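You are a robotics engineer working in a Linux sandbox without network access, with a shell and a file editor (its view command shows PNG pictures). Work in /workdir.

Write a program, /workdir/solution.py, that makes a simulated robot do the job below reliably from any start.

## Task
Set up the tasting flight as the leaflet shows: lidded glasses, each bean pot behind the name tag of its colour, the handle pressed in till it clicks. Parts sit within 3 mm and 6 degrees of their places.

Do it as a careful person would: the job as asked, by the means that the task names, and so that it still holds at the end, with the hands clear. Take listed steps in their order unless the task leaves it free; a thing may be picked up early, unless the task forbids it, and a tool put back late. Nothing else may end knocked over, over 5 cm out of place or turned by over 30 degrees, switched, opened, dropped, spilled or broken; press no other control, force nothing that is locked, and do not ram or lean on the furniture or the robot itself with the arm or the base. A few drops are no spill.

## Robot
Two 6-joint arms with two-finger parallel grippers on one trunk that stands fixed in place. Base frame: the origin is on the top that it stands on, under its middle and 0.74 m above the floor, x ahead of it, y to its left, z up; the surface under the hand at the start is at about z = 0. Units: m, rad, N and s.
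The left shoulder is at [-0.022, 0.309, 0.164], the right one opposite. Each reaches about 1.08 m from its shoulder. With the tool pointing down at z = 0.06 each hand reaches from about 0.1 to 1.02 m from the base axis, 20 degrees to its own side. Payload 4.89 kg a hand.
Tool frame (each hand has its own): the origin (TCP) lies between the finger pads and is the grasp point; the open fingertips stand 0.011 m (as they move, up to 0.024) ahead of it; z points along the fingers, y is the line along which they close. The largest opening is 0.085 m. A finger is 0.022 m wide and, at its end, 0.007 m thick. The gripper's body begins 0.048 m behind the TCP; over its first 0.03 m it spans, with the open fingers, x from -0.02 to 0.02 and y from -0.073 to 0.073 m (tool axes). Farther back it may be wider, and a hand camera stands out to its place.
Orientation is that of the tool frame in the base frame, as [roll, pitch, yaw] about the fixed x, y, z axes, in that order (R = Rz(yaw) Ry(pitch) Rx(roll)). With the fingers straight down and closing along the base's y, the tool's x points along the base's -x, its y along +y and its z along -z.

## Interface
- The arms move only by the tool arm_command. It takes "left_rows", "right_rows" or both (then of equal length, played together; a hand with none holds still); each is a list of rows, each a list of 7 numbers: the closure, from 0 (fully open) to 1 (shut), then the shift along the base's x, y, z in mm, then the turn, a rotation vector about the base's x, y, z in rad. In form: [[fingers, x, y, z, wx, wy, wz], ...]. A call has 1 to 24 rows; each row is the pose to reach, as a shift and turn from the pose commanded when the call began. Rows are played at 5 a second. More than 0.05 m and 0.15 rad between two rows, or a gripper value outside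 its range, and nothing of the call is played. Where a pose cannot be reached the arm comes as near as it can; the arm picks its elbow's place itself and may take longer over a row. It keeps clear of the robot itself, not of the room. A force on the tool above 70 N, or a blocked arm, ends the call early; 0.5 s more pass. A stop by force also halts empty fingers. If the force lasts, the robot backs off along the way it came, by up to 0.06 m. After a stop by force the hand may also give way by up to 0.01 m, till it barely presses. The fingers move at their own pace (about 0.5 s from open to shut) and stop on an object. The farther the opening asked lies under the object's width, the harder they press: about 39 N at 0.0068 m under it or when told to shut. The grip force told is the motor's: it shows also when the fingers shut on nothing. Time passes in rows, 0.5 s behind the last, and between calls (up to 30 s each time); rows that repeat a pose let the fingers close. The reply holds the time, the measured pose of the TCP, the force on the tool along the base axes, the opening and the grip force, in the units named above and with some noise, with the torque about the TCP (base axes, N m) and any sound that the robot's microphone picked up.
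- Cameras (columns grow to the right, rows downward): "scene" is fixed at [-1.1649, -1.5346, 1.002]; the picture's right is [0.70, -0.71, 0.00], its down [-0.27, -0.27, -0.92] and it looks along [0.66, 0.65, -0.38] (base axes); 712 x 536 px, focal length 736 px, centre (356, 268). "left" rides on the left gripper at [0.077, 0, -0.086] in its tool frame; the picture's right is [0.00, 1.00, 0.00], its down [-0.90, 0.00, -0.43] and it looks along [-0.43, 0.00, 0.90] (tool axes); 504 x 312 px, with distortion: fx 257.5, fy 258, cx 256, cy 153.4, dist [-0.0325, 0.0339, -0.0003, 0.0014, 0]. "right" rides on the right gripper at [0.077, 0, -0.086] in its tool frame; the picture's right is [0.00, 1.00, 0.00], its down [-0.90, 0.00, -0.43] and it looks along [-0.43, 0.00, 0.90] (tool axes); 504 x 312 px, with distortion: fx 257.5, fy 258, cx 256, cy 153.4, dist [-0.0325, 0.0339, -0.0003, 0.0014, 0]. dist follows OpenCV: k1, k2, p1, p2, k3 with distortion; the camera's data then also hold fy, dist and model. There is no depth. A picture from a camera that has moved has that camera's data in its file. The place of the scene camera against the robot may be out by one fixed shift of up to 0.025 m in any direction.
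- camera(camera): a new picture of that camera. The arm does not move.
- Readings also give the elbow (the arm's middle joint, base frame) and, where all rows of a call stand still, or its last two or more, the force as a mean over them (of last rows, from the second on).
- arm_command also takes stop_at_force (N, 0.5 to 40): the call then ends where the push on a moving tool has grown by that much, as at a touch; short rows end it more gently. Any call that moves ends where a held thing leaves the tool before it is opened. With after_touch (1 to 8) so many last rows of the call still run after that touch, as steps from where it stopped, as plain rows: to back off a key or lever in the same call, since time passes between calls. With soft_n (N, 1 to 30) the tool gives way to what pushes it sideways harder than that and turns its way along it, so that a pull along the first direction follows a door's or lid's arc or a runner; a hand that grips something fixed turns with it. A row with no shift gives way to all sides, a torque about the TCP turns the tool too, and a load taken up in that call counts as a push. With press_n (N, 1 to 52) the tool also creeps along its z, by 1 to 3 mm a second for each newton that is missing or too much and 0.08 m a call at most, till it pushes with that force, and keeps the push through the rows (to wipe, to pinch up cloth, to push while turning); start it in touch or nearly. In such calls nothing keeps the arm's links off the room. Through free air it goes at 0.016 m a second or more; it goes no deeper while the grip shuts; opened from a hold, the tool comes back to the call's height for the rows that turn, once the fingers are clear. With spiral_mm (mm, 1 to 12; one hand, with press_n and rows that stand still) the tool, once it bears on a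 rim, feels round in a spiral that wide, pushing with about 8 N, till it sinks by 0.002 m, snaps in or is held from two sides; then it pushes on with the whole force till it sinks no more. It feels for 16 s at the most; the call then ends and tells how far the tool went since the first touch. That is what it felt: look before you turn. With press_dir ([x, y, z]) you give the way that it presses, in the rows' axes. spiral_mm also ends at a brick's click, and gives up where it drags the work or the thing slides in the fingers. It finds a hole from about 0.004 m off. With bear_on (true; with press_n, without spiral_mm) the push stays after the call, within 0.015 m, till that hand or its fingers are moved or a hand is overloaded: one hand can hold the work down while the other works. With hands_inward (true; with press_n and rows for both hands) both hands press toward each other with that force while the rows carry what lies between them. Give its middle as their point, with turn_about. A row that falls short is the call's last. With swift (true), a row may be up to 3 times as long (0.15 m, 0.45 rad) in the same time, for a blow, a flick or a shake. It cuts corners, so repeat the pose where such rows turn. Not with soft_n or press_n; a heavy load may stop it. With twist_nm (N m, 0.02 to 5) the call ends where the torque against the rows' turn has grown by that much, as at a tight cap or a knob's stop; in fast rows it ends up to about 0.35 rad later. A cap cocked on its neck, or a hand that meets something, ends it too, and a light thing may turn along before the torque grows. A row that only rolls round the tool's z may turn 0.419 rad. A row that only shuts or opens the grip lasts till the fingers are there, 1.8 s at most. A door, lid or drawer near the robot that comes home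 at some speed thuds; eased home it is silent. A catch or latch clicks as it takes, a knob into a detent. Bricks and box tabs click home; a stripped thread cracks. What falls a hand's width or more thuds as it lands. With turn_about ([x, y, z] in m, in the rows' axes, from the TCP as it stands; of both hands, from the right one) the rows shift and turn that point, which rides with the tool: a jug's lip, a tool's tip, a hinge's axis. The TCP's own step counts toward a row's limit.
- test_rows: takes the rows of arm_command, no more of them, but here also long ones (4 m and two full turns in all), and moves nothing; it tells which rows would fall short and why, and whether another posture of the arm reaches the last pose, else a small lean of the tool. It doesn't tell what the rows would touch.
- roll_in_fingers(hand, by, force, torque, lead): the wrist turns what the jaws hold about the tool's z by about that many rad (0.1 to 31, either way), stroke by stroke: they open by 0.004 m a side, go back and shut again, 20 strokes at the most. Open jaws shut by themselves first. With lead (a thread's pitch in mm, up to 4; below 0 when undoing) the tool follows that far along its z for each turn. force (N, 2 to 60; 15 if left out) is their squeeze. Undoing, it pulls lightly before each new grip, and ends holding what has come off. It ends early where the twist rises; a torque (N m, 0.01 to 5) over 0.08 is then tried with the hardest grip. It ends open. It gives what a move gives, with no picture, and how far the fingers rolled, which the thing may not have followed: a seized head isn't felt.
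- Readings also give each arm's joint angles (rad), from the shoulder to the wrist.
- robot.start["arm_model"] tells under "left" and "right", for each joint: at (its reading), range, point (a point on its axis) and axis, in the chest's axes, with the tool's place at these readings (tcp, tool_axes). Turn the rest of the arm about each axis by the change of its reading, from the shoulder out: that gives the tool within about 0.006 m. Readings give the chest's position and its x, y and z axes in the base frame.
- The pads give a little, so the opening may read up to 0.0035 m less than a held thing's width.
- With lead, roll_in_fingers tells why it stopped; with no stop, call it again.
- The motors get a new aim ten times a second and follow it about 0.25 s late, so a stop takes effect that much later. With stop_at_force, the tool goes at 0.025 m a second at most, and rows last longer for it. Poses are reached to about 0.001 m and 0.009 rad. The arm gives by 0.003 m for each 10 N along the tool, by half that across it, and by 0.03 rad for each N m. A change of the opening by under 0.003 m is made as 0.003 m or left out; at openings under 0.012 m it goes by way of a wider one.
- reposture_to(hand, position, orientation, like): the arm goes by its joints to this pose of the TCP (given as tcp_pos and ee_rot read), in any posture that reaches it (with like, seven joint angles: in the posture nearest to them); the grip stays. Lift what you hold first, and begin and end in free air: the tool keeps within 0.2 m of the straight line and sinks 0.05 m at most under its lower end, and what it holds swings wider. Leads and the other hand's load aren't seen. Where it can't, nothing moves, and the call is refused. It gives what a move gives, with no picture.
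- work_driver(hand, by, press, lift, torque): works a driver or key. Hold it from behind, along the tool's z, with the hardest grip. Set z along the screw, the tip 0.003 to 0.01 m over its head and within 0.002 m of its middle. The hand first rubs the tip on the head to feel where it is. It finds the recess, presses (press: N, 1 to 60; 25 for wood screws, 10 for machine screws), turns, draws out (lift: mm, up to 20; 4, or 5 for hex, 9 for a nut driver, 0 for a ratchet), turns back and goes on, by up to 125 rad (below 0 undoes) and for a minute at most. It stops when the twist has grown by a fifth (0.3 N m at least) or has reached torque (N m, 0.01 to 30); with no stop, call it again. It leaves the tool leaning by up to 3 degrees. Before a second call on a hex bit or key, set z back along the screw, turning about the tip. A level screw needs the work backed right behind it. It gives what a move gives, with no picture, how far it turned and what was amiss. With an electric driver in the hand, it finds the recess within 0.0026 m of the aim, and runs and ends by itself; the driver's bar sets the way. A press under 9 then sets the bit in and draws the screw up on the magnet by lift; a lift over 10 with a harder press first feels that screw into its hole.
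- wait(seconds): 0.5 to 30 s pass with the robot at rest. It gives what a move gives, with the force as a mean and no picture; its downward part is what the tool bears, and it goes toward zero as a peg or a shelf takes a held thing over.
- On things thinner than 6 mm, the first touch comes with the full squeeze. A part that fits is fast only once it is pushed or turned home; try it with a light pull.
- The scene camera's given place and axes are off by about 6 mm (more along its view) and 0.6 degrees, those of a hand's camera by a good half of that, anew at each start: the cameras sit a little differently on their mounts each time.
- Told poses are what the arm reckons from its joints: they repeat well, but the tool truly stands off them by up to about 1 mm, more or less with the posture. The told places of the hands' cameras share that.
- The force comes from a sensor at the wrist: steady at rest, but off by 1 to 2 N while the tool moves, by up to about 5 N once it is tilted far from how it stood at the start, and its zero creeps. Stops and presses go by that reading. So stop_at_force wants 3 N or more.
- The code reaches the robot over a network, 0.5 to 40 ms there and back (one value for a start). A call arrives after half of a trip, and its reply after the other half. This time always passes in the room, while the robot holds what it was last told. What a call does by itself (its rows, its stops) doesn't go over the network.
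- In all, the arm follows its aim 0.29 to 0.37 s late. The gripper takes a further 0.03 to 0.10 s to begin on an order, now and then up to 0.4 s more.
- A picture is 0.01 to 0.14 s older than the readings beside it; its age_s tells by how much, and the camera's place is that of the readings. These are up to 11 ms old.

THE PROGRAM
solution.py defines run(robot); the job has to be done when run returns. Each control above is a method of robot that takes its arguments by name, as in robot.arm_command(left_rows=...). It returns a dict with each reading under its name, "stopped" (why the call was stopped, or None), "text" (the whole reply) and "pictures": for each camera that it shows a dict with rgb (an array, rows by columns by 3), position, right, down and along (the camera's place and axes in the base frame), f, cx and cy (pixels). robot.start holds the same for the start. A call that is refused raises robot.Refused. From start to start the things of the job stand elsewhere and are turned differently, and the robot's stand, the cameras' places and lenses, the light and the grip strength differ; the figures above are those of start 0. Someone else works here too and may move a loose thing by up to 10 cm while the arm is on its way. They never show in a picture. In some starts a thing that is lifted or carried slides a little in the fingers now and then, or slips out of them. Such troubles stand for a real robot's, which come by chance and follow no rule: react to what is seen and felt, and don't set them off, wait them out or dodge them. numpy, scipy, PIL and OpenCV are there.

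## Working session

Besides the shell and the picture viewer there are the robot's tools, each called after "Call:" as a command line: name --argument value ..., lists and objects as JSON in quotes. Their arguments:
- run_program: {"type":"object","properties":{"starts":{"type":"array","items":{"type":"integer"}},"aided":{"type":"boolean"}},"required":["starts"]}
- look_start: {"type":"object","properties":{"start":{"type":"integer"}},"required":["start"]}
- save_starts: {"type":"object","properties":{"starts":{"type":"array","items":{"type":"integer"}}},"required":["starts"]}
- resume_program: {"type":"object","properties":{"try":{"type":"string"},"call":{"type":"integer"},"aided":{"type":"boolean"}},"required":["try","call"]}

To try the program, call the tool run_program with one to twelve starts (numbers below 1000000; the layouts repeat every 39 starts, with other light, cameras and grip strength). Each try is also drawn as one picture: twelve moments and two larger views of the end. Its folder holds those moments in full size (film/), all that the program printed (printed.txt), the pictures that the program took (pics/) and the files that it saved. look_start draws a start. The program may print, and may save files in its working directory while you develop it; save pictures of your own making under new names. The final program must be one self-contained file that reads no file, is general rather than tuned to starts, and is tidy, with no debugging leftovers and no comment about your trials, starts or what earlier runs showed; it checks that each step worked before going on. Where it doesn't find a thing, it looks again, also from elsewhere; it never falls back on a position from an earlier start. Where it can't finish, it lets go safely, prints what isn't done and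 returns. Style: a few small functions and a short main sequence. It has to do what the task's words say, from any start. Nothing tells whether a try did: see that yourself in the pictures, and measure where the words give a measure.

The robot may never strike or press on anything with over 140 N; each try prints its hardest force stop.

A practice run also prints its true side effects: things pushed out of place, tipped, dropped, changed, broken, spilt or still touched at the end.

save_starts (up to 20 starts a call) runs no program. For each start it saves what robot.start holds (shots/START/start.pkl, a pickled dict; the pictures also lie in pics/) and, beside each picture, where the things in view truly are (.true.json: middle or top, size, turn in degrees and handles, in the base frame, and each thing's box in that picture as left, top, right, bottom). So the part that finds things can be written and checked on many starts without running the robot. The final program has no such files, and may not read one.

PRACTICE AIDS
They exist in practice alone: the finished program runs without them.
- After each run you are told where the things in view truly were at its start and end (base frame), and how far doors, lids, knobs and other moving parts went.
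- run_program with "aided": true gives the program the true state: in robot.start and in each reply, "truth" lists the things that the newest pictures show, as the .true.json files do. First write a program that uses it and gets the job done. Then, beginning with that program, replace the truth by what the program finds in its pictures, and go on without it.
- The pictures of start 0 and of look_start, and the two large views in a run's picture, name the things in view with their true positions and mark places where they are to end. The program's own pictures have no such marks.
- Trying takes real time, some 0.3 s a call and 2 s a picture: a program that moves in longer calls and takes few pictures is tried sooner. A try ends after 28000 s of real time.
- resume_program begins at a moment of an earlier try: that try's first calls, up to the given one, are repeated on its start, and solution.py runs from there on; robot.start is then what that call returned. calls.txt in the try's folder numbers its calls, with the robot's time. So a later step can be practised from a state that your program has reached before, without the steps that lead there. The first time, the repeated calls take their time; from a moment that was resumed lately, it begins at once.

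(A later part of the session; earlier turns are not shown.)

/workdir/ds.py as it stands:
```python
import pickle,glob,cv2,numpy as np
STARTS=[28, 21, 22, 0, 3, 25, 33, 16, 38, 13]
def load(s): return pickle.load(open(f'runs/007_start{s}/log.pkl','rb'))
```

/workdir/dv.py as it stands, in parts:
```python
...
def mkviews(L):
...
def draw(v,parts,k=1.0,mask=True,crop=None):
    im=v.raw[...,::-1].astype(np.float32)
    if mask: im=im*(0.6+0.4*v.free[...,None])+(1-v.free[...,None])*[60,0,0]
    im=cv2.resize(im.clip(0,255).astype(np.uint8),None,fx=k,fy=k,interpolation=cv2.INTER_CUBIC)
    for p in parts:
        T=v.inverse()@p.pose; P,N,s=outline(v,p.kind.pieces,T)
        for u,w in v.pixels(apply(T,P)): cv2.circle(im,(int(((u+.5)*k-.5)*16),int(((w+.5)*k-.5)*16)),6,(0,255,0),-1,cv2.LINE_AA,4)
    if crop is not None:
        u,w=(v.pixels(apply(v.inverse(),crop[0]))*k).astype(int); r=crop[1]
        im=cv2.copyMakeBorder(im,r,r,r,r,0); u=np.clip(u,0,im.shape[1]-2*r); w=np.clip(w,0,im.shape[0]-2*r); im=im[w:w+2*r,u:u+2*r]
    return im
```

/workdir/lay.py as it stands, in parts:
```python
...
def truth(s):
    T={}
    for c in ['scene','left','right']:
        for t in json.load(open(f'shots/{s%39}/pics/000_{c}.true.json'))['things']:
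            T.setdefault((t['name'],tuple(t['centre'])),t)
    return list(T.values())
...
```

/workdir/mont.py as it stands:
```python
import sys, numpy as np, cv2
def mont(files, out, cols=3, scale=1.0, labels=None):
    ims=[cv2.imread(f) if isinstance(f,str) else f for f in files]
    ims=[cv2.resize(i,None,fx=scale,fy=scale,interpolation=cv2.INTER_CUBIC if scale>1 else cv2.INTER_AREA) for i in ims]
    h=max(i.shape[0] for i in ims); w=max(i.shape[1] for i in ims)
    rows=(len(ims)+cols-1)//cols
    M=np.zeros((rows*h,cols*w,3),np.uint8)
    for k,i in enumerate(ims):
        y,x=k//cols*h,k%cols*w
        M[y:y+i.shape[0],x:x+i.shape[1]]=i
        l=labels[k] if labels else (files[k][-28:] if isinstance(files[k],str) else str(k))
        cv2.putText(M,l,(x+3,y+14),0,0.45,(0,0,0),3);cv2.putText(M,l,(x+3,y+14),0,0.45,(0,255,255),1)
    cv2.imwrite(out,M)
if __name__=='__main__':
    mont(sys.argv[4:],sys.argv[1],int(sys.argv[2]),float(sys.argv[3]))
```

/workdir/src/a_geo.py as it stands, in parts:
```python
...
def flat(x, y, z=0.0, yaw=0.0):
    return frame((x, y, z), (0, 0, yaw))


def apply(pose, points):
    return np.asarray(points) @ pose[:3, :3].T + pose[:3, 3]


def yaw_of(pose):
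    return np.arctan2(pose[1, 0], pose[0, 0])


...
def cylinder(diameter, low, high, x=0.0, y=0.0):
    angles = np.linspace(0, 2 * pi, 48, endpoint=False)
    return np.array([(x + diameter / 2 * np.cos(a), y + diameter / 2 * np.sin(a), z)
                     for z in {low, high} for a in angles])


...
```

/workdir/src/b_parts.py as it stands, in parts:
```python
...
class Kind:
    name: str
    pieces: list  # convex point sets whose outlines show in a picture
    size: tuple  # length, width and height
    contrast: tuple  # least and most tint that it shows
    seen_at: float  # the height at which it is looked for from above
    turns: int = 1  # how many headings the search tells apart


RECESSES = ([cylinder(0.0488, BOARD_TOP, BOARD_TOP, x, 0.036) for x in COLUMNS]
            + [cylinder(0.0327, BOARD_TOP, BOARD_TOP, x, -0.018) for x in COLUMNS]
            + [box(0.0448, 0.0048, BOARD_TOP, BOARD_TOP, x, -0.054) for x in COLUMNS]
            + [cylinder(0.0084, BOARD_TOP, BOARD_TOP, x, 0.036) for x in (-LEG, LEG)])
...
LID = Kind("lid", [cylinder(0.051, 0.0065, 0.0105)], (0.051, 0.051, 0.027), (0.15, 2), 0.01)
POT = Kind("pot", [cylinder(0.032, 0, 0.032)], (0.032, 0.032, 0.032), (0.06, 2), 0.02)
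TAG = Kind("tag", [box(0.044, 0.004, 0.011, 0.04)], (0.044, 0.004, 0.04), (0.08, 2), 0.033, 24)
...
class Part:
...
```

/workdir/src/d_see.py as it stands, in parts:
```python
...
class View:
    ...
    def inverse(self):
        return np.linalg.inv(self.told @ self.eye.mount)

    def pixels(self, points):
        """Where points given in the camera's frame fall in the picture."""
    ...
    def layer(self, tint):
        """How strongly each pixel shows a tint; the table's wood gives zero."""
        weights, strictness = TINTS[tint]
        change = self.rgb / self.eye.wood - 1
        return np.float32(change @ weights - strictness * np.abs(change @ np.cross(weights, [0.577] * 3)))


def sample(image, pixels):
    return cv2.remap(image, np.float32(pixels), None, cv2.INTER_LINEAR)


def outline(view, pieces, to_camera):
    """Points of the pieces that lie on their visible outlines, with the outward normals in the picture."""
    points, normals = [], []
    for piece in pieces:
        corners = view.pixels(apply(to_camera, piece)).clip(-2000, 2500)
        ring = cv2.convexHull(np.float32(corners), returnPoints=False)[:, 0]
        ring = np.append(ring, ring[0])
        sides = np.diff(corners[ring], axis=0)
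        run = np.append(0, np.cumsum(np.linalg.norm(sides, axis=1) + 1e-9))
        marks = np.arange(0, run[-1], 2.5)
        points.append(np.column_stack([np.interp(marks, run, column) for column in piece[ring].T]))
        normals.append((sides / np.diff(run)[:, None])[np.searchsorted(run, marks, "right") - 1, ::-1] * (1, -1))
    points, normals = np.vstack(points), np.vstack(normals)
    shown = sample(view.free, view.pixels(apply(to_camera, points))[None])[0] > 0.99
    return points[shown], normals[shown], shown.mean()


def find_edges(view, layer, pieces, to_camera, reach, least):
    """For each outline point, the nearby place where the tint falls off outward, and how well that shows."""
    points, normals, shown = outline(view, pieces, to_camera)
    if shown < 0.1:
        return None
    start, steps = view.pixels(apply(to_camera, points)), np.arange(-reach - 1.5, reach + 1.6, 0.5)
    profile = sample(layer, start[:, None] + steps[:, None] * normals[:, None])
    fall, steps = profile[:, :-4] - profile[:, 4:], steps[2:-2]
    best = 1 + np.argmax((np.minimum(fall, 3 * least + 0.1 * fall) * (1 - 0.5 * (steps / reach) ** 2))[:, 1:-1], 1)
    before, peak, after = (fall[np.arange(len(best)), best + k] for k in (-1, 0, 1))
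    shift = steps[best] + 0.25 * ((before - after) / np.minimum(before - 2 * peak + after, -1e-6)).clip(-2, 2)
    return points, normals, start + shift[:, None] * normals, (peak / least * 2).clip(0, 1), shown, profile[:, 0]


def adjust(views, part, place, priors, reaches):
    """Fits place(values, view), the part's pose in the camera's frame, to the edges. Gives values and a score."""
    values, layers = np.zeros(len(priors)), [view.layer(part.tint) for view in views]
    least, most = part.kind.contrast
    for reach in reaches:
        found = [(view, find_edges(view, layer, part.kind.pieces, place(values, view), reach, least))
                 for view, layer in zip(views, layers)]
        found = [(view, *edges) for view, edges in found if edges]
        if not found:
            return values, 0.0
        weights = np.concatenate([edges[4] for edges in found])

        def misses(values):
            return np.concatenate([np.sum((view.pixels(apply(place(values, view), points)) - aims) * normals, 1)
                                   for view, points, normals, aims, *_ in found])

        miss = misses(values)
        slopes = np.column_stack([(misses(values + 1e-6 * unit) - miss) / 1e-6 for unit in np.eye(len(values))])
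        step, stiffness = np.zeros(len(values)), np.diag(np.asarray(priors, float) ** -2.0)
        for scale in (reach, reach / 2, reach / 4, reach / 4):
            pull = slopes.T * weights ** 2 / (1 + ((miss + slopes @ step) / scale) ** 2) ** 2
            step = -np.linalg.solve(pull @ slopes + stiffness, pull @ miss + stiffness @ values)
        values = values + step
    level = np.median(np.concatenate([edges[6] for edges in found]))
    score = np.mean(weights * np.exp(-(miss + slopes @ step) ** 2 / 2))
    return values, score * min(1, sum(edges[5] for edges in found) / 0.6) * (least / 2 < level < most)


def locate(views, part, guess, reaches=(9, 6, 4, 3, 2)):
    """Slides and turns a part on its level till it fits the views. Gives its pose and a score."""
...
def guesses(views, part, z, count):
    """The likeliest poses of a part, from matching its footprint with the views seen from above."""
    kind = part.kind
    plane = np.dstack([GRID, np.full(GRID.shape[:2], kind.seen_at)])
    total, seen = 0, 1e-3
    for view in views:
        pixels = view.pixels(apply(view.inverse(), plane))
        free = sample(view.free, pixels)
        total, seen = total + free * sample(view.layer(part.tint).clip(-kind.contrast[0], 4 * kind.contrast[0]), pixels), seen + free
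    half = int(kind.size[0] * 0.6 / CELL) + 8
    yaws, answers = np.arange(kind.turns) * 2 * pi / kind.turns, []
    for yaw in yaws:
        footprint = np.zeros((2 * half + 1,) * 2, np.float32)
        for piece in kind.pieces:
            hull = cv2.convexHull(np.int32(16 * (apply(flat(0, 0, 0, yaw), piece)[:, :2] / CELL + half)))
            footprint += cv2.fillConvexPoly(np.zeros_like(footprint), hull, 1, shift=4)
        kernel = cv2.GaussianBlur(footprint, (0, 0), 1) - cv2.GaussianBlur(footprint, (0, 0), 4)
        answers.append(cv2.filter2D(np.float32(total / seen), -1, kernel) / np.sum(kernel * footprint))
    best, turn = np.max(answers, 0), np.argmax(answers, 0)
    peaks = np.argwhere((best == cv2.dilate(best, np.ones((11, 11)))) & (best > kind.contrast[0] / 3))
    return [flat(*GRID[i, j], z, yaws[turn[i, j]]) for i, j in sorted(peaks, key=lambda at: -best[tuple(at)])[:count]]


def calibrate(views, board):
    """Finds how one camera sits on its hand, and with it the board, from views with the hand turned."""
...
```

View /workdir/v/a.png

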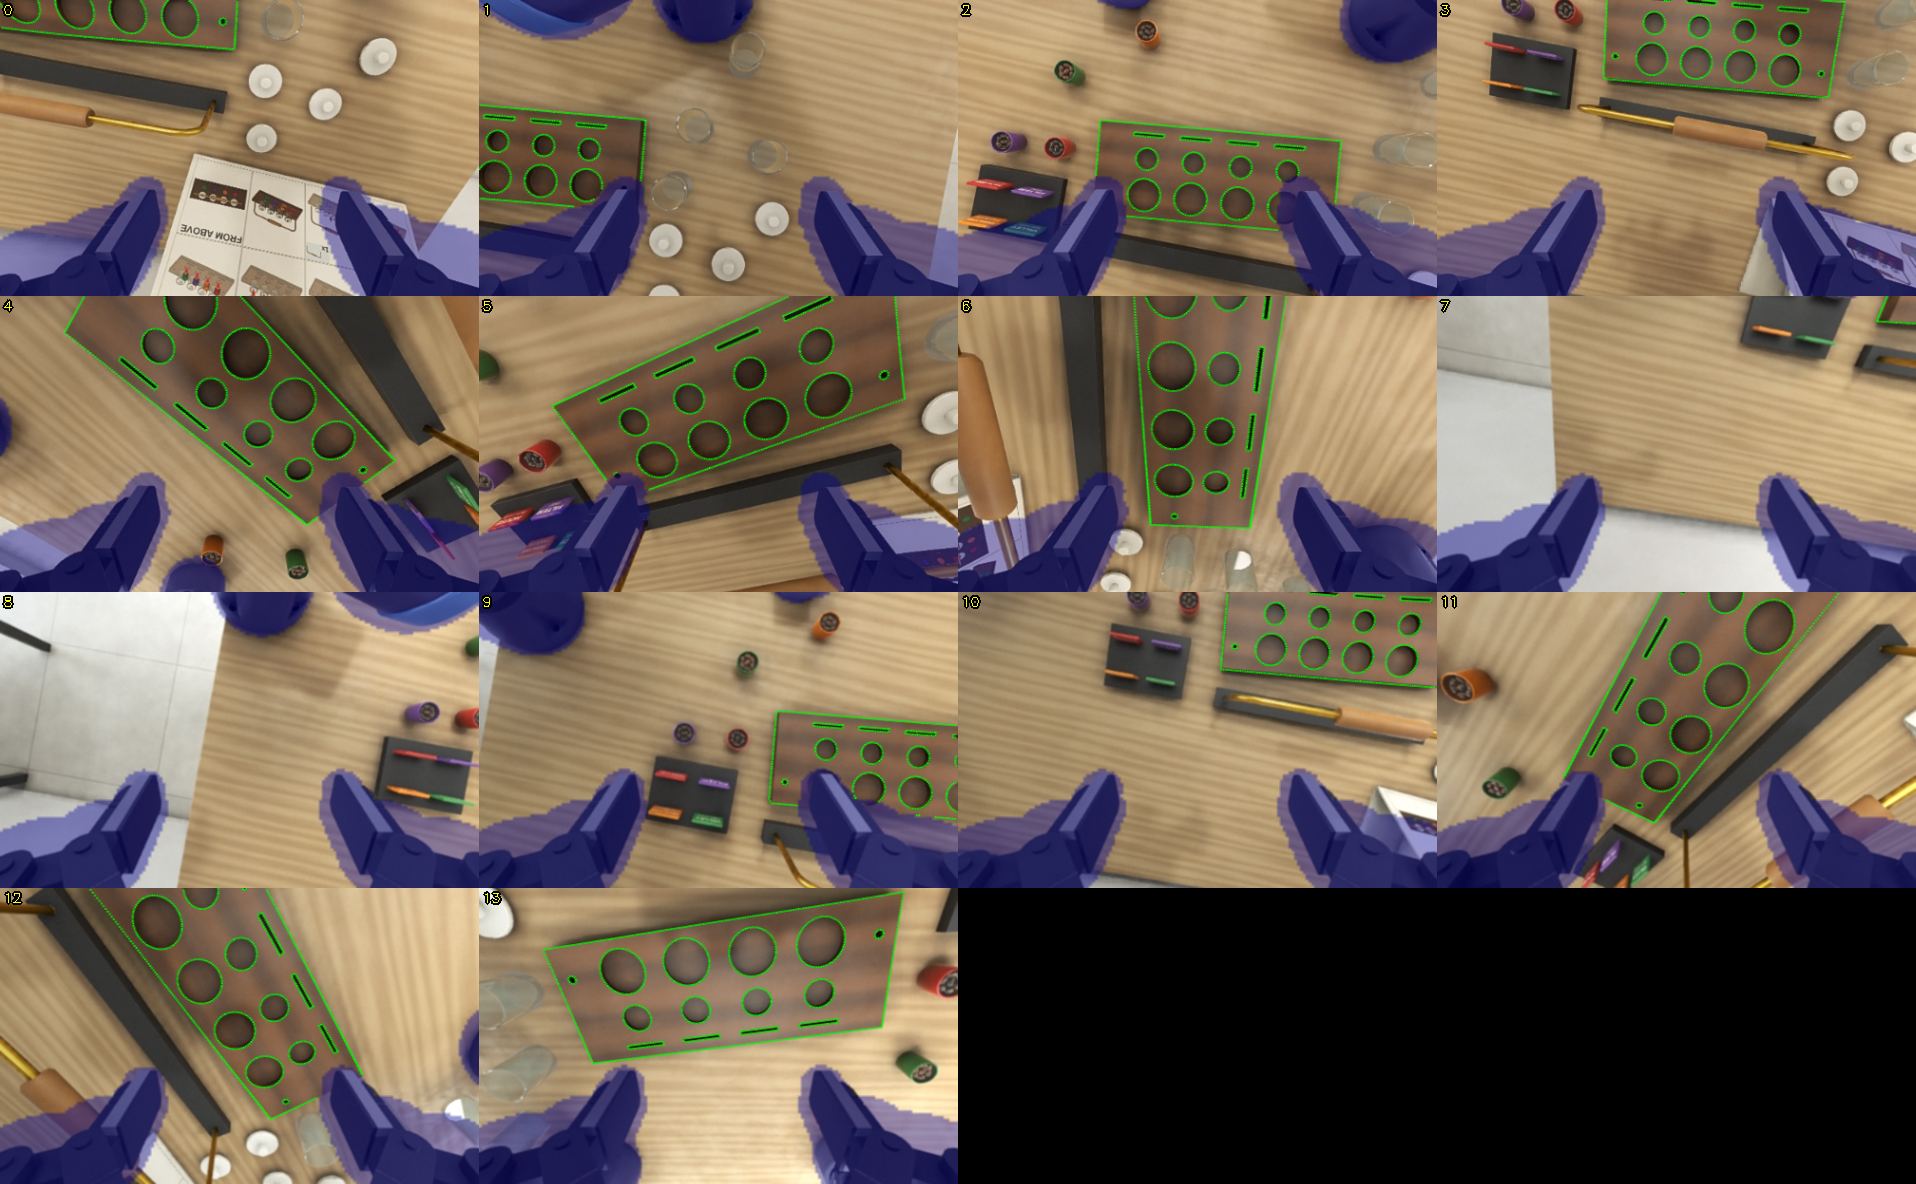

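```bash
cd /workdir; cat >> dv.py <<'E'
def setup(s,L=None):
    V,eyes=mkviews(L or ds.load(s)); b=Part(BOARD,'dark'); sv=[v for v in V if v.tag!='cal']
    b.pose=locate(sv,b,guesses(sv,b,0,1)[0])[0]
    for h in SIDES:
        if any(v.hand==h for v in V): calibrate([v for v in V if v.hand==h],b)
    return V,eyes,b
E
cat > t4.py <<'E'
from dv import *
import sys
for s in ds.STARTS:
    V,eyes,b=setup(s); T=truth(s); sv=[v for v in V if v.tag!='cal']; t0=time.time()
    print('start',s)
    for kind,tint,name,z,n in [(GLASS,'clear','glass',0,12),(LID,'white','lid',0,8)]+[(POT,c,c+' bean',0,4) for c in COLOURS]+[(TAG,c,c+' name',.003,4) for c in COLOURS]+[(HANDLE,'brass','handle',.004,3)]:
        p=Part(kind,tint); tt=[t for t in T if name in t['name']]
        R=[locate(sv,p,g) for g in guesses(sv,p,z,n)]
        out=[]
        for pose,sc in R:
            e=min([((pose[:2,3]-t['centre'][:2])*1000,t) for t in tt],key=lambda e:np.hypot(*e[0])) if tt else None
            if e and np.hypot(*e[0])<8: out.append(f"*{sc:.2f}({e[0][0]:.1f},{e[0][1]:.1f}"+(f",{(np.degrees(yaw_of(pose))-e[1]['yaw']+90)%180-90:.1f})" if kind.turns>1 else ')'))
            else: out.append(f'{sc:.2f}')
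        print('  ',name,len(tt),' '.join(out),end=';' if kind in (POT,TAG) and tint!='green' else '\n')
    print('  t',round(time.time()-t0,1))
E
python3 t4.py
```

```text
start 28
   glass 4 0.00 0.00 0.00 0.48 0.00 0.00 *0.79(0.3,0.3) *0.90(0.3,-0.5) *0.79(0.8,-0.3) *0.79(-0.2,-0.4) 0.00 0.00
   lid 4 *0.94(0.2,-0.4) *0.96(0.4,-0.0) *0.96(0.6,0.1) *0.88(0.5,-0.1) 0.23 0.15 0.31 0.47
   red bean 1 0.00 0.00 0.00 0.00;   orange bean 1 0.00 *0.69(-0.6,-0.7) 0.00 0.00;   purple bean 1 *0.69(-1.0,-0.9) 0.00 0.00 0.00;   green bean 1 0.00 *0.00(0.3,0.6) 0.00 0.00
   red name 1 0.00 *0.79(-0.0,-0.3,-1.5) 0.00 0.00;   orange name 1 *0.86(0.2,-0.6,-0.2) 0.50 0.00 0.32;   purple name 1 *0.90(-0.2,-1.1,0.3) 0.40 0.00 0.00;   green name 0 0.86 0.46 0.00 0.00
   handle 0 0.73 0.00 0.00
  t 3.9
start 21
   glass 4 0.00 0.00 0.00 0.00 *0.80(-1.3,0.2) *0.80(-1.0,1.0) *0.78(-0.9,0.8) *0.78(-1.4,0.3) 0.00 0.00 0.00 0.00
   lid 4 *0.94(-0.0,0.4) *0.94(-0.8,0.6) *0.92(-0.7,0.8) *0.88(0.1,1.2) 0.24 0.23 0.22 0.43
   red bean 1 0.00 0.00 0.00 0.00;   orange bean 1 0.00 0.33 0.34 0.40;   purple bean 1 *0.65(0.4,1.5) 0.00 0.00 0.00;   green bean 1 0.00 0.00 0.00 0.00
   red name 1 *0.73(-0.3,-0.5,-3.7) 0.00 0.56 0.00;   orange name 1 *0.85(0.7,0.2,-0.6) 0.47 0.39 0.44;   purple name 1 *0.91(-0.4,-0.0,0.4) 0.40 0.45 0.00;   green name 0 0.84 0.00 0.00 0.00
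   handle 0 0.78 0.00 0.00
  t 4.0
start 22
   glass 4 0.00 0.00 0.00 0.00 *0.86(0.3,-0.6) *0.87(-0.2,-0.0) *0.86(-0.2,-0.1) *0.90(-1.1,-0.8) 0.00 0.00 0.00 0.00
   lid 4 *0.96(0.3,-0.9) *0.91(-0.1,-0.6) *0.95(-0.3,-0.5) *0.96(-0.2,-0.1) 0.24 0.24 0.50 0.32
   red bean 1 0.00 0.00 0.00 0.00;   orange bean 1 0.00 0.00 0.29 0.00;   purple bean 1 *0.67(-0.9,-2.5) 0.00 0.00 0.46;   green bean 0 0.00 0.00 0.00 0.00
   red name 1 *0.74(-0.5,-0.3,0.1) 0.00 0.00 0.00;   orange name 1 *0.77(-0.1,-0.9,-2.9) 0.37 0.42 0.44;   purple name 1 *0.94(-0.6,-0.4,-0.7) 0.00 0.40 0.36;   green name 1 *0.84(-0.4,-0.9,0.4) 0.00 0.00 0.00
   handle 0 0.74 0.00 0.00
  t 4.1
start 0
   glass 4 0.00 0.00 0.00 0.00 *0.81(-0.9,0.7) *0.73(-0.5,1.1) *0.80(-1.3,0.0) 0.00 0.00 0.00 0.00 *0.70(-0.8,0.4)
   lid 4 *0.95(-1.0,0.7) *0.90(-0.6,0.4) *0.95(-0.6,1.0) *0.96(-0.6,0.2) 0.24 0.39 0.34 0.31
   red bean 1 0.00 0.00 0.00 0.00;   orange bean 1 0.00 *0.75(-0.5,0.1) 0.00 0.00;   purple bean 1 *0.66(-0.2,-1.1) 0.00 0.00 0.00;   green bean 1 0.00 *0.00(-1.1,-0.2) 0.00 0.00
   red name 1 *0.75(-0.8,-0.9,-0.2) 0.00 0.00 0.00;   orange name 1 *0.78(-1.1,-0.3,1.0) 0.39 0.45 0.00;   purple name 1 *0.88(-0.4,-0.7,-0.6) 0.40 0.40 0.00;   green name 0 0.89 0.00 0.00 0.00
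   handle 0 0.77 0.00 0.00
  t 3.8
start 3
   glass 4 0.00 0.00 0.00 0.00 *0.84(-0.8,0.7) *0.81(-0.7,0.3) *0.85(-1.5,0.6) *0.84(-1.7,-0.1) 0.00 0.00 0.00 0.00
   lid 4 *0.94(-0.7,0.0) *0.96(-0.8,0.8) *0.91(-0.6,0.9) *0.96(-0.5,-0.0) 0.24 0.26 0.33 0.31
   red bean 1 0.00 0.00 0.00 0.00;   orange bean 1 0.00 0.00 0.00 0.00;   purple bean 1 *0.61(0.1,-1.4) 0.00 0.00 0.00;   green bean 1 0.00 *0.64(-1.3,-1.0) 0.00 0.00
   red name 1 *0.80(-0.6,0.7,-0.1) 0.00 0.00 0.00;   orange name 1 *0.79(0.4,0.5,-2.6) 0.00 0.00 0.00;   purple name 1 *0.91(-0.1,0.2,0.1) 0.40 0.00 0.35;   green name 0 0.87 0.00 0.00 0.00
   handle 0 0.70 0.27 0.00
  t 3.8
start 25
   glass 4 0.00 0.00 0.00 0.00 0.00 0.00 *0.77(-0.9,1.8) *0.78(-0.5,0.4) *0.80(0.0,1.1) 0.00 0.00 0.00
   lid 4 *0.95(0.2,0.8) *0.96(0.2,1.3) *0.95(-0.5,1.6) *0.86(-0.2,1.0) 0.42 0.31 0.37 0.33
   red bean 1 0.00 0.00 0.00 0.00;   orange bean 1 0.00 0.34 0.37 0.36;   purple bean 1 *0.66(-0.9,-1.5) 0.00 0.00 0.40;   green bean 1 0.00 0.00 0.00 0.00
   red name 1 *0.73(-1.1,0.9,2.1) 0.00 0.00 0.00;   orange name 1 *0.84(0.6,0.9,0.4) 0.00 0.43 0.51;   purple name 1 *0.87(-0.7,-0.4,1.1) 0.00 0.47 0.36;   green name 0 0.84 0.00 0.00 0.00
   handle 0 0.77 0.00 0.00
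  t 4.0
start 33
   glass 4 0.00 0.00 0.00 0.41 *0.82(-0.9,-0.2) *0.78(-0.5,0.4) *0.82(-0.2,0.6) *0.73(-0.3,0.4) 0.00 0.00 0.00 0.00
   lid 4 *0.91(-0.2,-0.1) *0.89(-0.4,0.2) *0.89(-0.4,-0.4) *0.78(-0.3,0.2) 0.28 0.35 0.21 0.35
   red bean 1 0.00 0.00 0.00 0.00;   orange bean 1 0.00 0.36 0.40 0.00;   purple bean 1 *0.82(-0.4,-2.1) 0.00 0.00 0.26;   green bean 1 0.00 0.00 0.00 0.00
   red name 1 *0.79(0.5,0.3,0.3) 0.00 0.00 0.45;   orange name 1 *0.85(-0.6,-0.5,-0.1) 0.41 0.37 0.40;   purple name 1 *0.91(0.1,0.1,0.5) 0.00 0.00 0.00;   green name 0 0.89 0.00 0.00 0.00
   handle 0 0.75 0.00 0.00
  t 4.0
start 16
   glass 4 0.00 0.00 0.51 0.00 0.00 *0.89(-0.0,0.4) *0.84(-0.3,0.1) *0.92(0.3,0.9) 0.00 *0.75(0.3,0.6) 0.00 0.00
   lid 4 *0.96(0.3,0.2) *0.96(0.4,0.1) *0.96(0.7,0.5) *0.96(0.5,0.4) 0.22 0.24 0.44 0.37
   red bean 1 0.00 0.00 0.00 0.00;   orange bean 1 *0.78(-1.4,0.5) 0.00 0.00 0.00;   purple bean 1 *0.59(-0.3,-1.0) 0.00 0.00 0.00;   green bean 1 0.00 0.00 0.00 0.00
   red name 1 *0.81(-0.1,0.7,-1.7) 0.00 0.58 0.49;   orange name 1 *0.84(0.5,0.5,-0.4) 0.41 0.00 0.00;   purple name 1 *0.83(-0.6,0.5,-0.8) 0.00 0.36 0.34;   green name 0 0.87 0.00 0.00 0.00
   handle 0 0.69 0.29 0.00
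  t 3.8
start 38
   glass 4 0.00 0.00 0.00 0.47 0.00 *0.80(-0.2,0.4) *0.85(0.0,0.6) *0.76(-1.1,0.2) 0.00 *0.70(-1.2,0.7) 0.00 0.00
   lid 4 *0.94(-0.5,0.4) *0.92(-0.2,0.3) *0.95(-0.4,0.8) *0.85(-0.6,0.4) 0.31 0.46 0.42 0.22
   red bean 1 0.00 *0.86(-0.5,0.1) 0.00 0.00;   orange bean 1 0.00 *0.82(-1.6,0.8) 0.00 0.24;   purple bean 1 *0.55(-1.5,-0.4) 0.43 0.00 0.00;   green bean 1 0.00 0.00 0.00 0.00
   red name 1 *0.78(-0.9,0.2,0.2) 0.00 0.00 0.39;   orange name 1 *0.78(-0.9,-0.2,-0.6) 0.36 0.00 0.38;   purple name 1 *0.83(-1.2,0.3,-0.1) 0.00 0.44 0.00;   green name 0 0.78 0.00 0.00 0.00
   handle 0 0.74 0.00 0.00
  t 4.0
start 13
   glass 2 0.00 0.00 0.00 0.00 0.00 *0.86(-0.5,0.8) 0.00 0.84 0.00 0.00 0.00 *0.74(-0.1,0.1)
   lid 4 *0.96(-0.0,0.8) *0.92(-0.9,0.2) *0.92(0.2,0.3) *0.94(-0.9,-0.3) 0.21 0.18 0.24 0.38
   red bean 1 0.00 0.00 0.00 0.00;   orange bean 1 0.00 *0.66(-1.9,-1.3) 0.00 0.00;   purple bean 1 *0.65(-0.0,-2.0) 0.00 0.00 0.00;   green bean 1 0.00 0.00 *0.56(-2.1,-0.4) 0.00
   red name 1 *0.76(-1.5,-0.3,0.4) 0.00 0.00 0.00;   orange name 1 *0.71(0.5,0.2,-2.8) 0.33 0.00 0.42;   purple name 1 *0.92(-0.6,-0.4,0.1) 0.00 0.00 0.40;   green name 1 *0.89(-0.5,0.1,-0.7) 0.00 0.00 0.00
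   handle 1 *0.68(-0.3,0.3,0.5) 0.35 0.00
  t 3.7
```

```bash
cd /workdir; cat > t5.py <<'E'
from dv import *
ims=[]
for s in [28,21,33,13]:
    V,eyes,b=setup(s); T=truth(s)
    for c in COLOURS:
        t=[t for t in T if t['name']==c+' bean pot']
        if not t: continue
        p=Part(POT,c,flat(*t[0]['centre'][:2])); k=0
        for v in V:
            if outline(v,POT.pieces,v.inverse()@p.pose)[2]>.95 and k<2 and v.tag!='cal':
                k+=1; ims.append(draw(v,[],4,False,(p.pose[:3,3]+[0,0,.016],100))); r=v.raw
                v.raw=np.dstack([(100+400*v.layer(c)).clip(0,255).astype(np.uint8)]*3); ims.append(draw(v,[p],4,False,(p.pose[:3,3]+[0,0,.016],100))); v.raw=r
mont(ims[:50],'v/a.png',10,.95)
E
python3 t5.py
```

```text
(no output)
```

View /workdir/v/a.png

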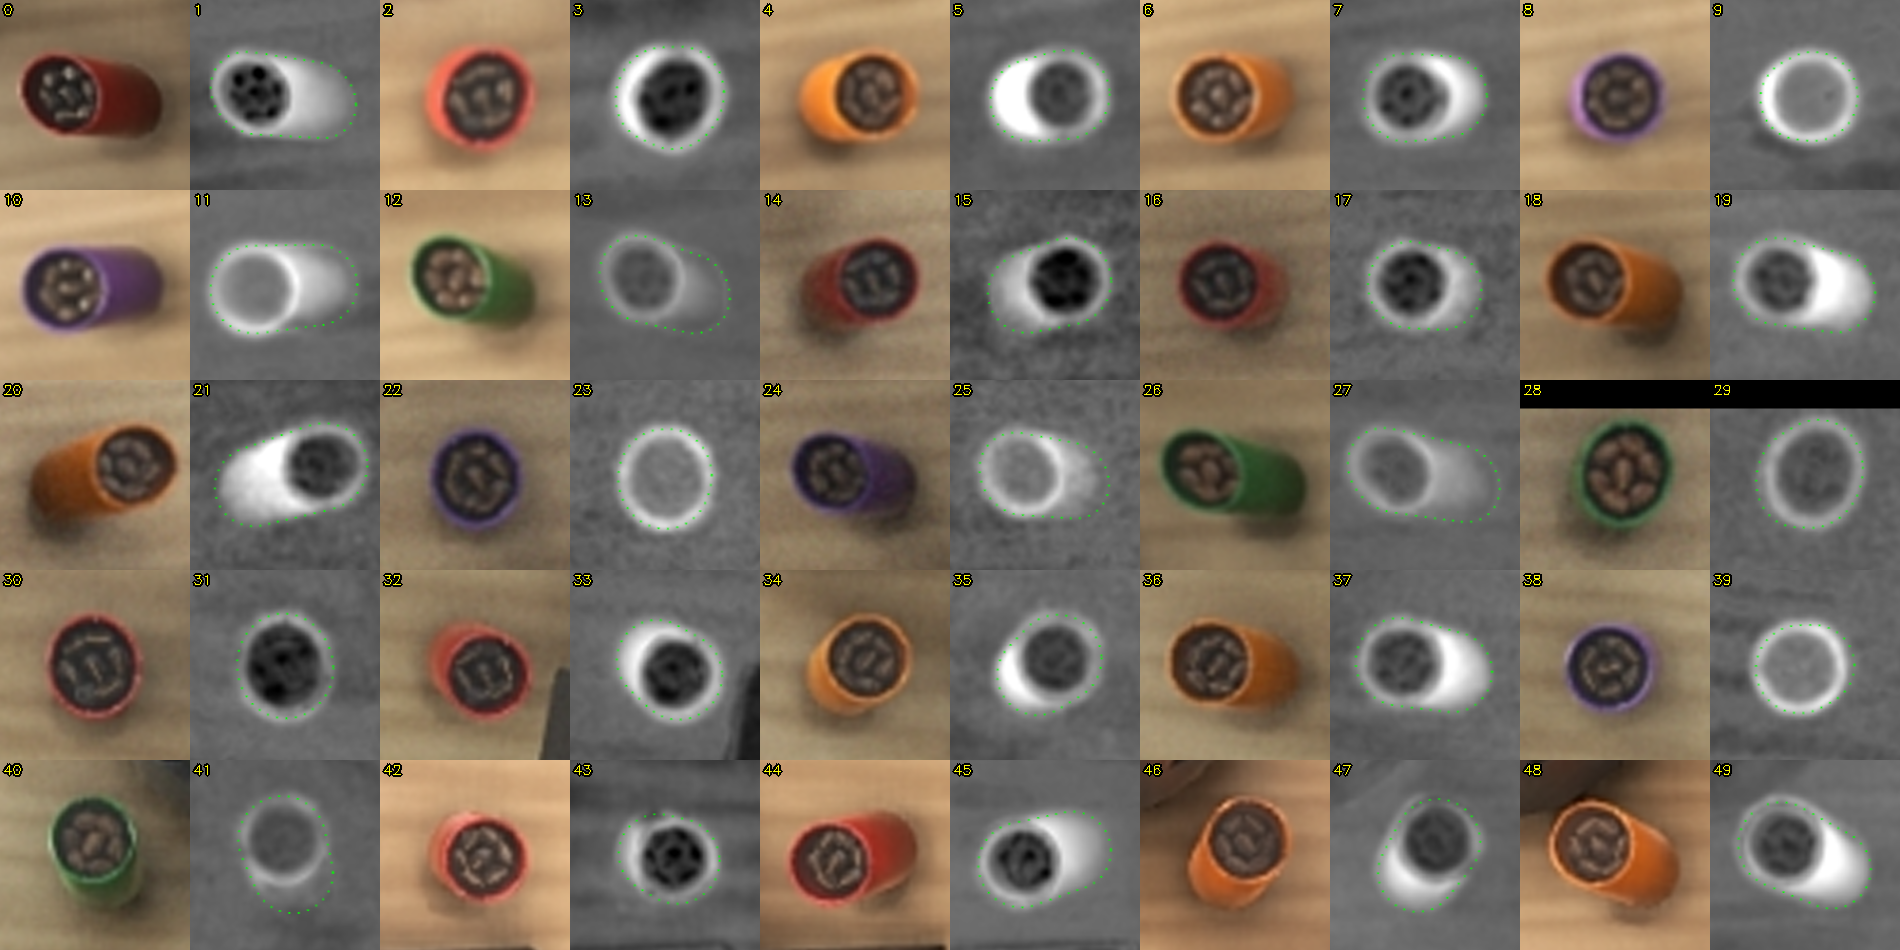

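```bash
cd /workdir; python3 - <<'E'
import re
p='src/b_parts.py'; s=open(p).read()
s=s.replace('''    turns: int = 1  # how many headings the search tells apart
''','''    turns: int = 1  # how many headings the search tells apart
    hollows: tuple = ()  # pieces that lack the tint

    def outlines(self):
        return [(piece, 1) for piece in self.pieces] + [(piece, -1) for piece in self.hollows]
''')
s=s.replace('(0.06, 2), 0.02)','(0.06, 2), 0.032, 1, [cylinder(0.027, 0.032, 0.032)])')
open(p,'w').write(s)
p='src/d_see.py'; s=open(p).read()
s=s.replace('def outline(view, pieces, to_camera)','def outline(view, kind, to_camera)').replace('    for piece in pieces:\n        corners','    for piece, sign in kind.outlines():\n        corners').replace('* (1, -1))','* (sign, -sign))')
s=s.replace('layer, pieces, to_camera, reach, least)','layer, kind, to_camera, reach, least)').replace('outline(view, pieces, to_camera)','outline(view, kind, to_camera)').replace('layer, part.kind.pieces,','layer, part.kind,')
s=s.replace('shown, profile[:, 0]','shown, profile[:, :len(steps) // 2 + 2].max(1)')
s=s.replace('for piece in kind.pieces:','for piece, sign in kind.outlines():').replace('hull, 1, shift','hull, sign, shift')
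s=s.replace('''        total, seen = total + free * sample(view.layer(part.tint).clip(-kind.contrast[0], 4 * kind.contrast[0]), pixels), seen + free
''','''        total, seen = total + free * sample(view.layer(part.tint), pixels), seen + free
    least, most = kind.contrast
    above = np.float32(total / seen)
    above = above.clip(-least, 4 * least) * (cv2.dilate(above, np.ones((5, 5))) < 1.2 * most)
''').replace('np.float32(total / seen), -1','above, -1').replace('kind.contrast[0] / 3','least / 3')
open(p,'w').write(s)
p='dv.py'; s=open(p).read(); s=s.replace('p.kind.pieces,T','p.kind,T'); open(p,'w').write(s)
E
python3 t4.py | grep -v "name\|lid\|handle\| t "
```

```text
start 28
   glass 4 *0.79(0.3,0.3) *0.90(0.3,-0.5) *0.79(0.8,-0.3) *0.79(-0.2,-0.4) 0.00 0.21 0.33 0.35 0.36 0.32 0.27 0.32
   red bean 1 *0.73(0.0,0.4) 0.49 0.00 0.00;   orange bean 1 *0.62(-1.1,-0.3) 0.00 0.00 0.00;   purple bean 1 *0.70(-0.8,-0.7) 0.00 0.00 0.00;   green bean 1 *0.62(0.2,0.6) 0.00 0.00 0.00
start 21
   glass 4 *0.81(-1.4,0.2) *0.80(-1.0,1.0) *0.78(-0.9,0.8) *0.78(-1.3,0.3) 0.00 0.40 0.32 0.32 0.00 0.33 0.43 0.35
   red bean 1 *0.76(-0.8,-0.7) 0.00 0.00 0.00;   orange bean 1 *0.67(-0.9,0.2) 0.00 0.00 0.33;   purple bean 1 *0.72(-0.0,1.0) 0.00 0.00 0.00;   green bean 1 *0.67(-0.7,0.8) 0.00 0.00 0.00
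start 22
   glass 4 *0.86(0.3,-0.6) *0.87(-0.2,-0.0) *0.86(-0.2,-0.1) *0.90(-1.1,-0.8) 0.00 0.35 0.00 0.41 0.00 0.00 0.34 0.36
   red bean 1 *0.71(-0.7,-1.5) 0.00 0.00 0.00;   orange bean 1 *0.68(-0.7,-1.1) 0.00 0.00 0.00;   purple bean 1 *0.74(-0.7,-0.8) 0.00 0.00 0.00;   green bean 0 0.64 0.00 0.00 0.00
start 0
   glass 4 *0.81(-0.9,0.7) *0.73(-0.5,1.1) *0.80(-1.3,0.0) 0.00 0.31 *0.71(-0.8,0.3) 0.26 0.00 0.42 0.00 0.00 0.00
   red bean 1 *0.65(-1.5,0.4) 0.00 0.00 0.35;   orange bean 1 *0.66(-0.8,0.1) 0.00 0.00 0.00;   purple bean 1 *0.75(-0.4,0.3) 0.00 0.00 0.00;   green bean 1 *0.56(-1.0,0.3) 0.00 0.00 0.00
start 3
   glass 4 0.00 *0.84(-0.8,0.7) *0.81(-0.7,0.3) *0.85(-1.5,0.6) *0.84(-1.7,-0.1) 0.41 0.34 0.31 0.00 0.00 0.00 0.31
   red bean 1 *0.64(-0.2,-0.3) 0.00 0.00 0.00;   orange bean 1 *0.61(-0.0,0.5) 0.00 0.00 0.00;   purple bean 1 *0.65(-0.2,0.3) 0.34 0.00 0.00;   green bean 1 *0.62(-1.1,-1.1) 0.00 0.00 0.00
start 25
   glass 4 0.00 *0.77(-0.9,1.8) *0.80(0.0,1.1) 0.00 *0.78(-0.4,1.6) 0.00 0.41 0.37 0.36 0.00 0.00 *0.78(-0.5,0.4)
   red bean 1 *0.66(0.1,1.1) 0.00 0.00 0.00;   orange bean 1 *0.64(-1.6,-0.2) 0.00 0.00 0.00;   purple bean 1 *0.67(-0.9,-0.6) 0.00 0.43 0.00;   green bean 1 *0.60(-2.0,0.4) 0.00 0.00 0.00
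start 33
   glass 4 *0.82(-0.9,-0.2) *0.82(-0.2,0.6) *0.78(-0.5,0.4) 0.00 *0.73(-0.3,0.4) 0.00 0.00 0.33 0.41 0.38 0.00 0.00
   red bean 1 *0.72(0.0,0.6) 0.00 0.00 0.00;   orange bean 1 *0.63(-0.9,0.4) 0.00 0.36 0.36;   purple bean 1 *0.77(-0.5,-1.2) 0.00 0.00 0.00;   green bean 1 *0.70(-1.1,0.2) 0.00 0.00 0.00
start 16
   glass 4 *0.84(-0.3,0.1) *0.89(-0.0,0.4) 0.00 *0.92(0.3,0.9) *0.74(0.3,0.6) 0.00 0.00 0.00 0.42 0.28 0.28 0.00
   red bean 1 *0.69(0.2,0.4) 0.00 0.00 0.00;   orange bean 1 *0.66(-0.9,0.2) 0.00 0.00 0.00;   purple bean 1 *0.66(-0.7,0.3) 0.00 0.31 0.26;   green bean 1 *0.65(-0.4,-0.4) 0.00 0.00 0.00
start 38
   glass 4 *0.80(-0.2,0.4) *0.85(0.0,0.6) 0.26 *0.76(-1.1,0.2) 0.24 *0.70(-1.2,0.7) 0.00 0.00 0.00 0.00 0.49 0.25
   red bean 1 *0.71(-0.5,0.2) 0.00 0.00 0.44;   orange bean 1 *0.68(-1.8,0.8) 0.00 0.00 0.00;   purple bean 1 *0.65(-1.0,0.7) 0.00 0.00 0.00;   green bean 1 0.00 0.00 0.00 0.00
start 13
   glass 2 *0.86(-0.5,0.8) 0.00 0.84 *0.75(-0.1,0.1) 0.87 0.26 0.00 0.00 0.34 0.33 0.42 0.00
   red bean 1 *0.70(-0.7,-0.1) 0.00 0.00 0.00;   orange bean 1 *0.61(-1.2,-1.2) 0.00 0.00 0.00;   purple bean 1 *0.70(-0.6,-0.2) 0.00 0.00 0.00;   green bean 1 *0.62(-1.4,0.1) 0.00 0.00 0.00
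```

```bash
cd /workdir; cat > t6.py <<'E'
from dv import *
S={s:setup(s) for s in [28,22,16,33,0]}
def search(V,p,z,n,k):
    sv=[v for v in V if v.tag!='cal']; return [r[0] for r in sorted([locate(sv,p,g) for g in guesses(sv,p,z,n)],key=lambda r:-r[1])[:k]]
def dims(make,x0,kind,tints,z,k,names):
    items=[]
    for s,(V,e,b) in S.items():
        for t in tints:
            p=Part(kind,t)
            for pose in search(V,p,z,10,k):
                for h in SIDES:
                    vs=[v for v in V if v.hand==h and outline(v,kind,v.inverse()@pose)[2]>.3]
                    if vs: items.append([vs,t,pose])
    x=np.array(x0,float)
    for it in range(3):
        K=make(x); rows=[]
        for itm in items:
            vs,t,pose=itm; pose,sc=locate(vs,Part(K,t),pose,(3,2,2)); itm[2]=pose
            for v in vs:
                T=v.inverse()@pose; e=find_edges(v,v.layer(t),K,T,2.5,K.contrast[0])
                if e is None: continue
                P,N,A,W=e[:4]
                allp=np.vstack([q for q,_ in K.outlines()]); 
                # derivative of each point by nearest vertex
                D=[(np.vstack([q for q,_ in make(x+1e-4*u).outlines()])-allp)/1e-4 for u in np.eye(len(x))]
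                i=np.argmin(((P[:,None]-allp)**2).sum(2),1)
                m=np.sum((v.pixels(apply(T,P))-A)*N,1)
                J=np.column_stack([np.sum((v.pixels(apply(T,P+1e-5*d[i]))-v.pixels(apply(T,P)))*N,1)/1e-5 for d in D])
                rows.append(np.column_stack([J,m,W]))
        R=np.vstack(rows); J,m,W=R[:,:-2],R[:,-2],R[:,-1]; st=np.zeros(len(x))
        for _ in range(6):
            w=W**2/(1+((m+J@st)/1.)**2)**2; st=-np.linalg.solve(J.T*w@J+np.eye(len(x))*1e5,J.T*w@m)
        x+=st
    print(kind.name,dict(zip(names.split(),(x*1000).round(2).tolist())))
import dataclasses as dc
def cyl(d,lo,hi,x=0.,y=0.):
    a=np.linspace(0,2*pi,48,endpoint=False); return np.array([(x+d/2*np.cos(t),y+d/2*np.sin(t),z) for z in (lo,hi) for t in a])
def rd(d,l,r,z): return cyl(d,l,r)[:,::-1]+(0,0,z)
dims(lambda x:dc.replace(LID,pieces=[cyl(*x)]),[.051,.0065,.0105],LID,['white'],0,4,'d lo hi')
dims(lambda x:dc.replace(GLASS,pieces=[np.vstack([cyl(x[0],x[1],x[1]),cyl(x[2],x[3],x[3])])]),[.048,0,.048,.06],GLASS,['clear'],0,4,'d0 lo d1 hi')
for c in COLOURS: dims(lambda x:dc.replace(POT,pieces=[cyl(x[0],x[1],x[2])],hollows=[cyl(x[3],x[4],x[4])]),[.032,0,.032,.027,.032],POT,[c],0,1,'d lo hi dh zh')
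dims(lambda x:dc.replace(HANDLE,pieces=[rd(x[0],-x[1],x[1],x[2]),rd(x[3],-.14,-.045,x[4]),rd(x[3],.045,.14,x[4]),cyl(x[3],.02,.13,-x[5]),cyl(x[3],.02,.13,x[5])]),[.022,.045,.151,.008,.151,.163],HANDLE,['brass'],.004,1,'dg half zg dt zt leg')
ims=[]
for s,name,kind,t in [(38,'green bean',POT,'green'),(25,'glass',GLASS,'clear')]:
    V,e,b=setup(s); P=[Part(kind,t,flat(*q['centre'][:2])) for q in truth(s) if name in q['name']]
    ims+=[draw(V[i],P) for i in ((2,8,9) if s==38 else (0,1,2))]
V,e,b=S[28]; p=Part(HANDLE,'brass'); p.pose=search(V,p,.004,3,1)[0]
for i in (3,6,13):
    v=V[i]; ims.append(draw(v,[p])); 
for i in (3,6,13):
    v=V[i]; v.raw=np.dstack([(100+300*v.layer('brass')).clip(0,255).astype(np.uint8)]*3); ims.append(draw(v,[]))
mont(ims,'v/a.png',3,1.2)
E
python3 t6.py
```

```text
lid {'d': 50.84, 'lo': 7.16, 'hi': 11.21}
glass {'d0': 48.59, 'lo': 2.0, 'd1': 49.48, 'hi': 59.05}
pot {'d': 32.52, 'lo': 4.24, 'hi': 32.02, 'dh': 24.46, 'zh': 29.95}
pot {'d': 30.19, 'lo': 1.49, 'hi': 33.4, 'dh': 25.25, 'zh': 30.36}
pot {'d': 33.84, 'lo': -0.46, 'hi': 32.66, 'dh': 25.6, 'zh': 31.2}
pot {'d': 33.49, 'lo': -0.84, 'hi': 31.48, 'dh': 24.29, 'zh': 30.18}
handle {'dg': 20.86, 'half': 48.91, 'zg': 150.97, 'dt': 7.13, 'zt': 151.08, 'leg': 162.95}
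```

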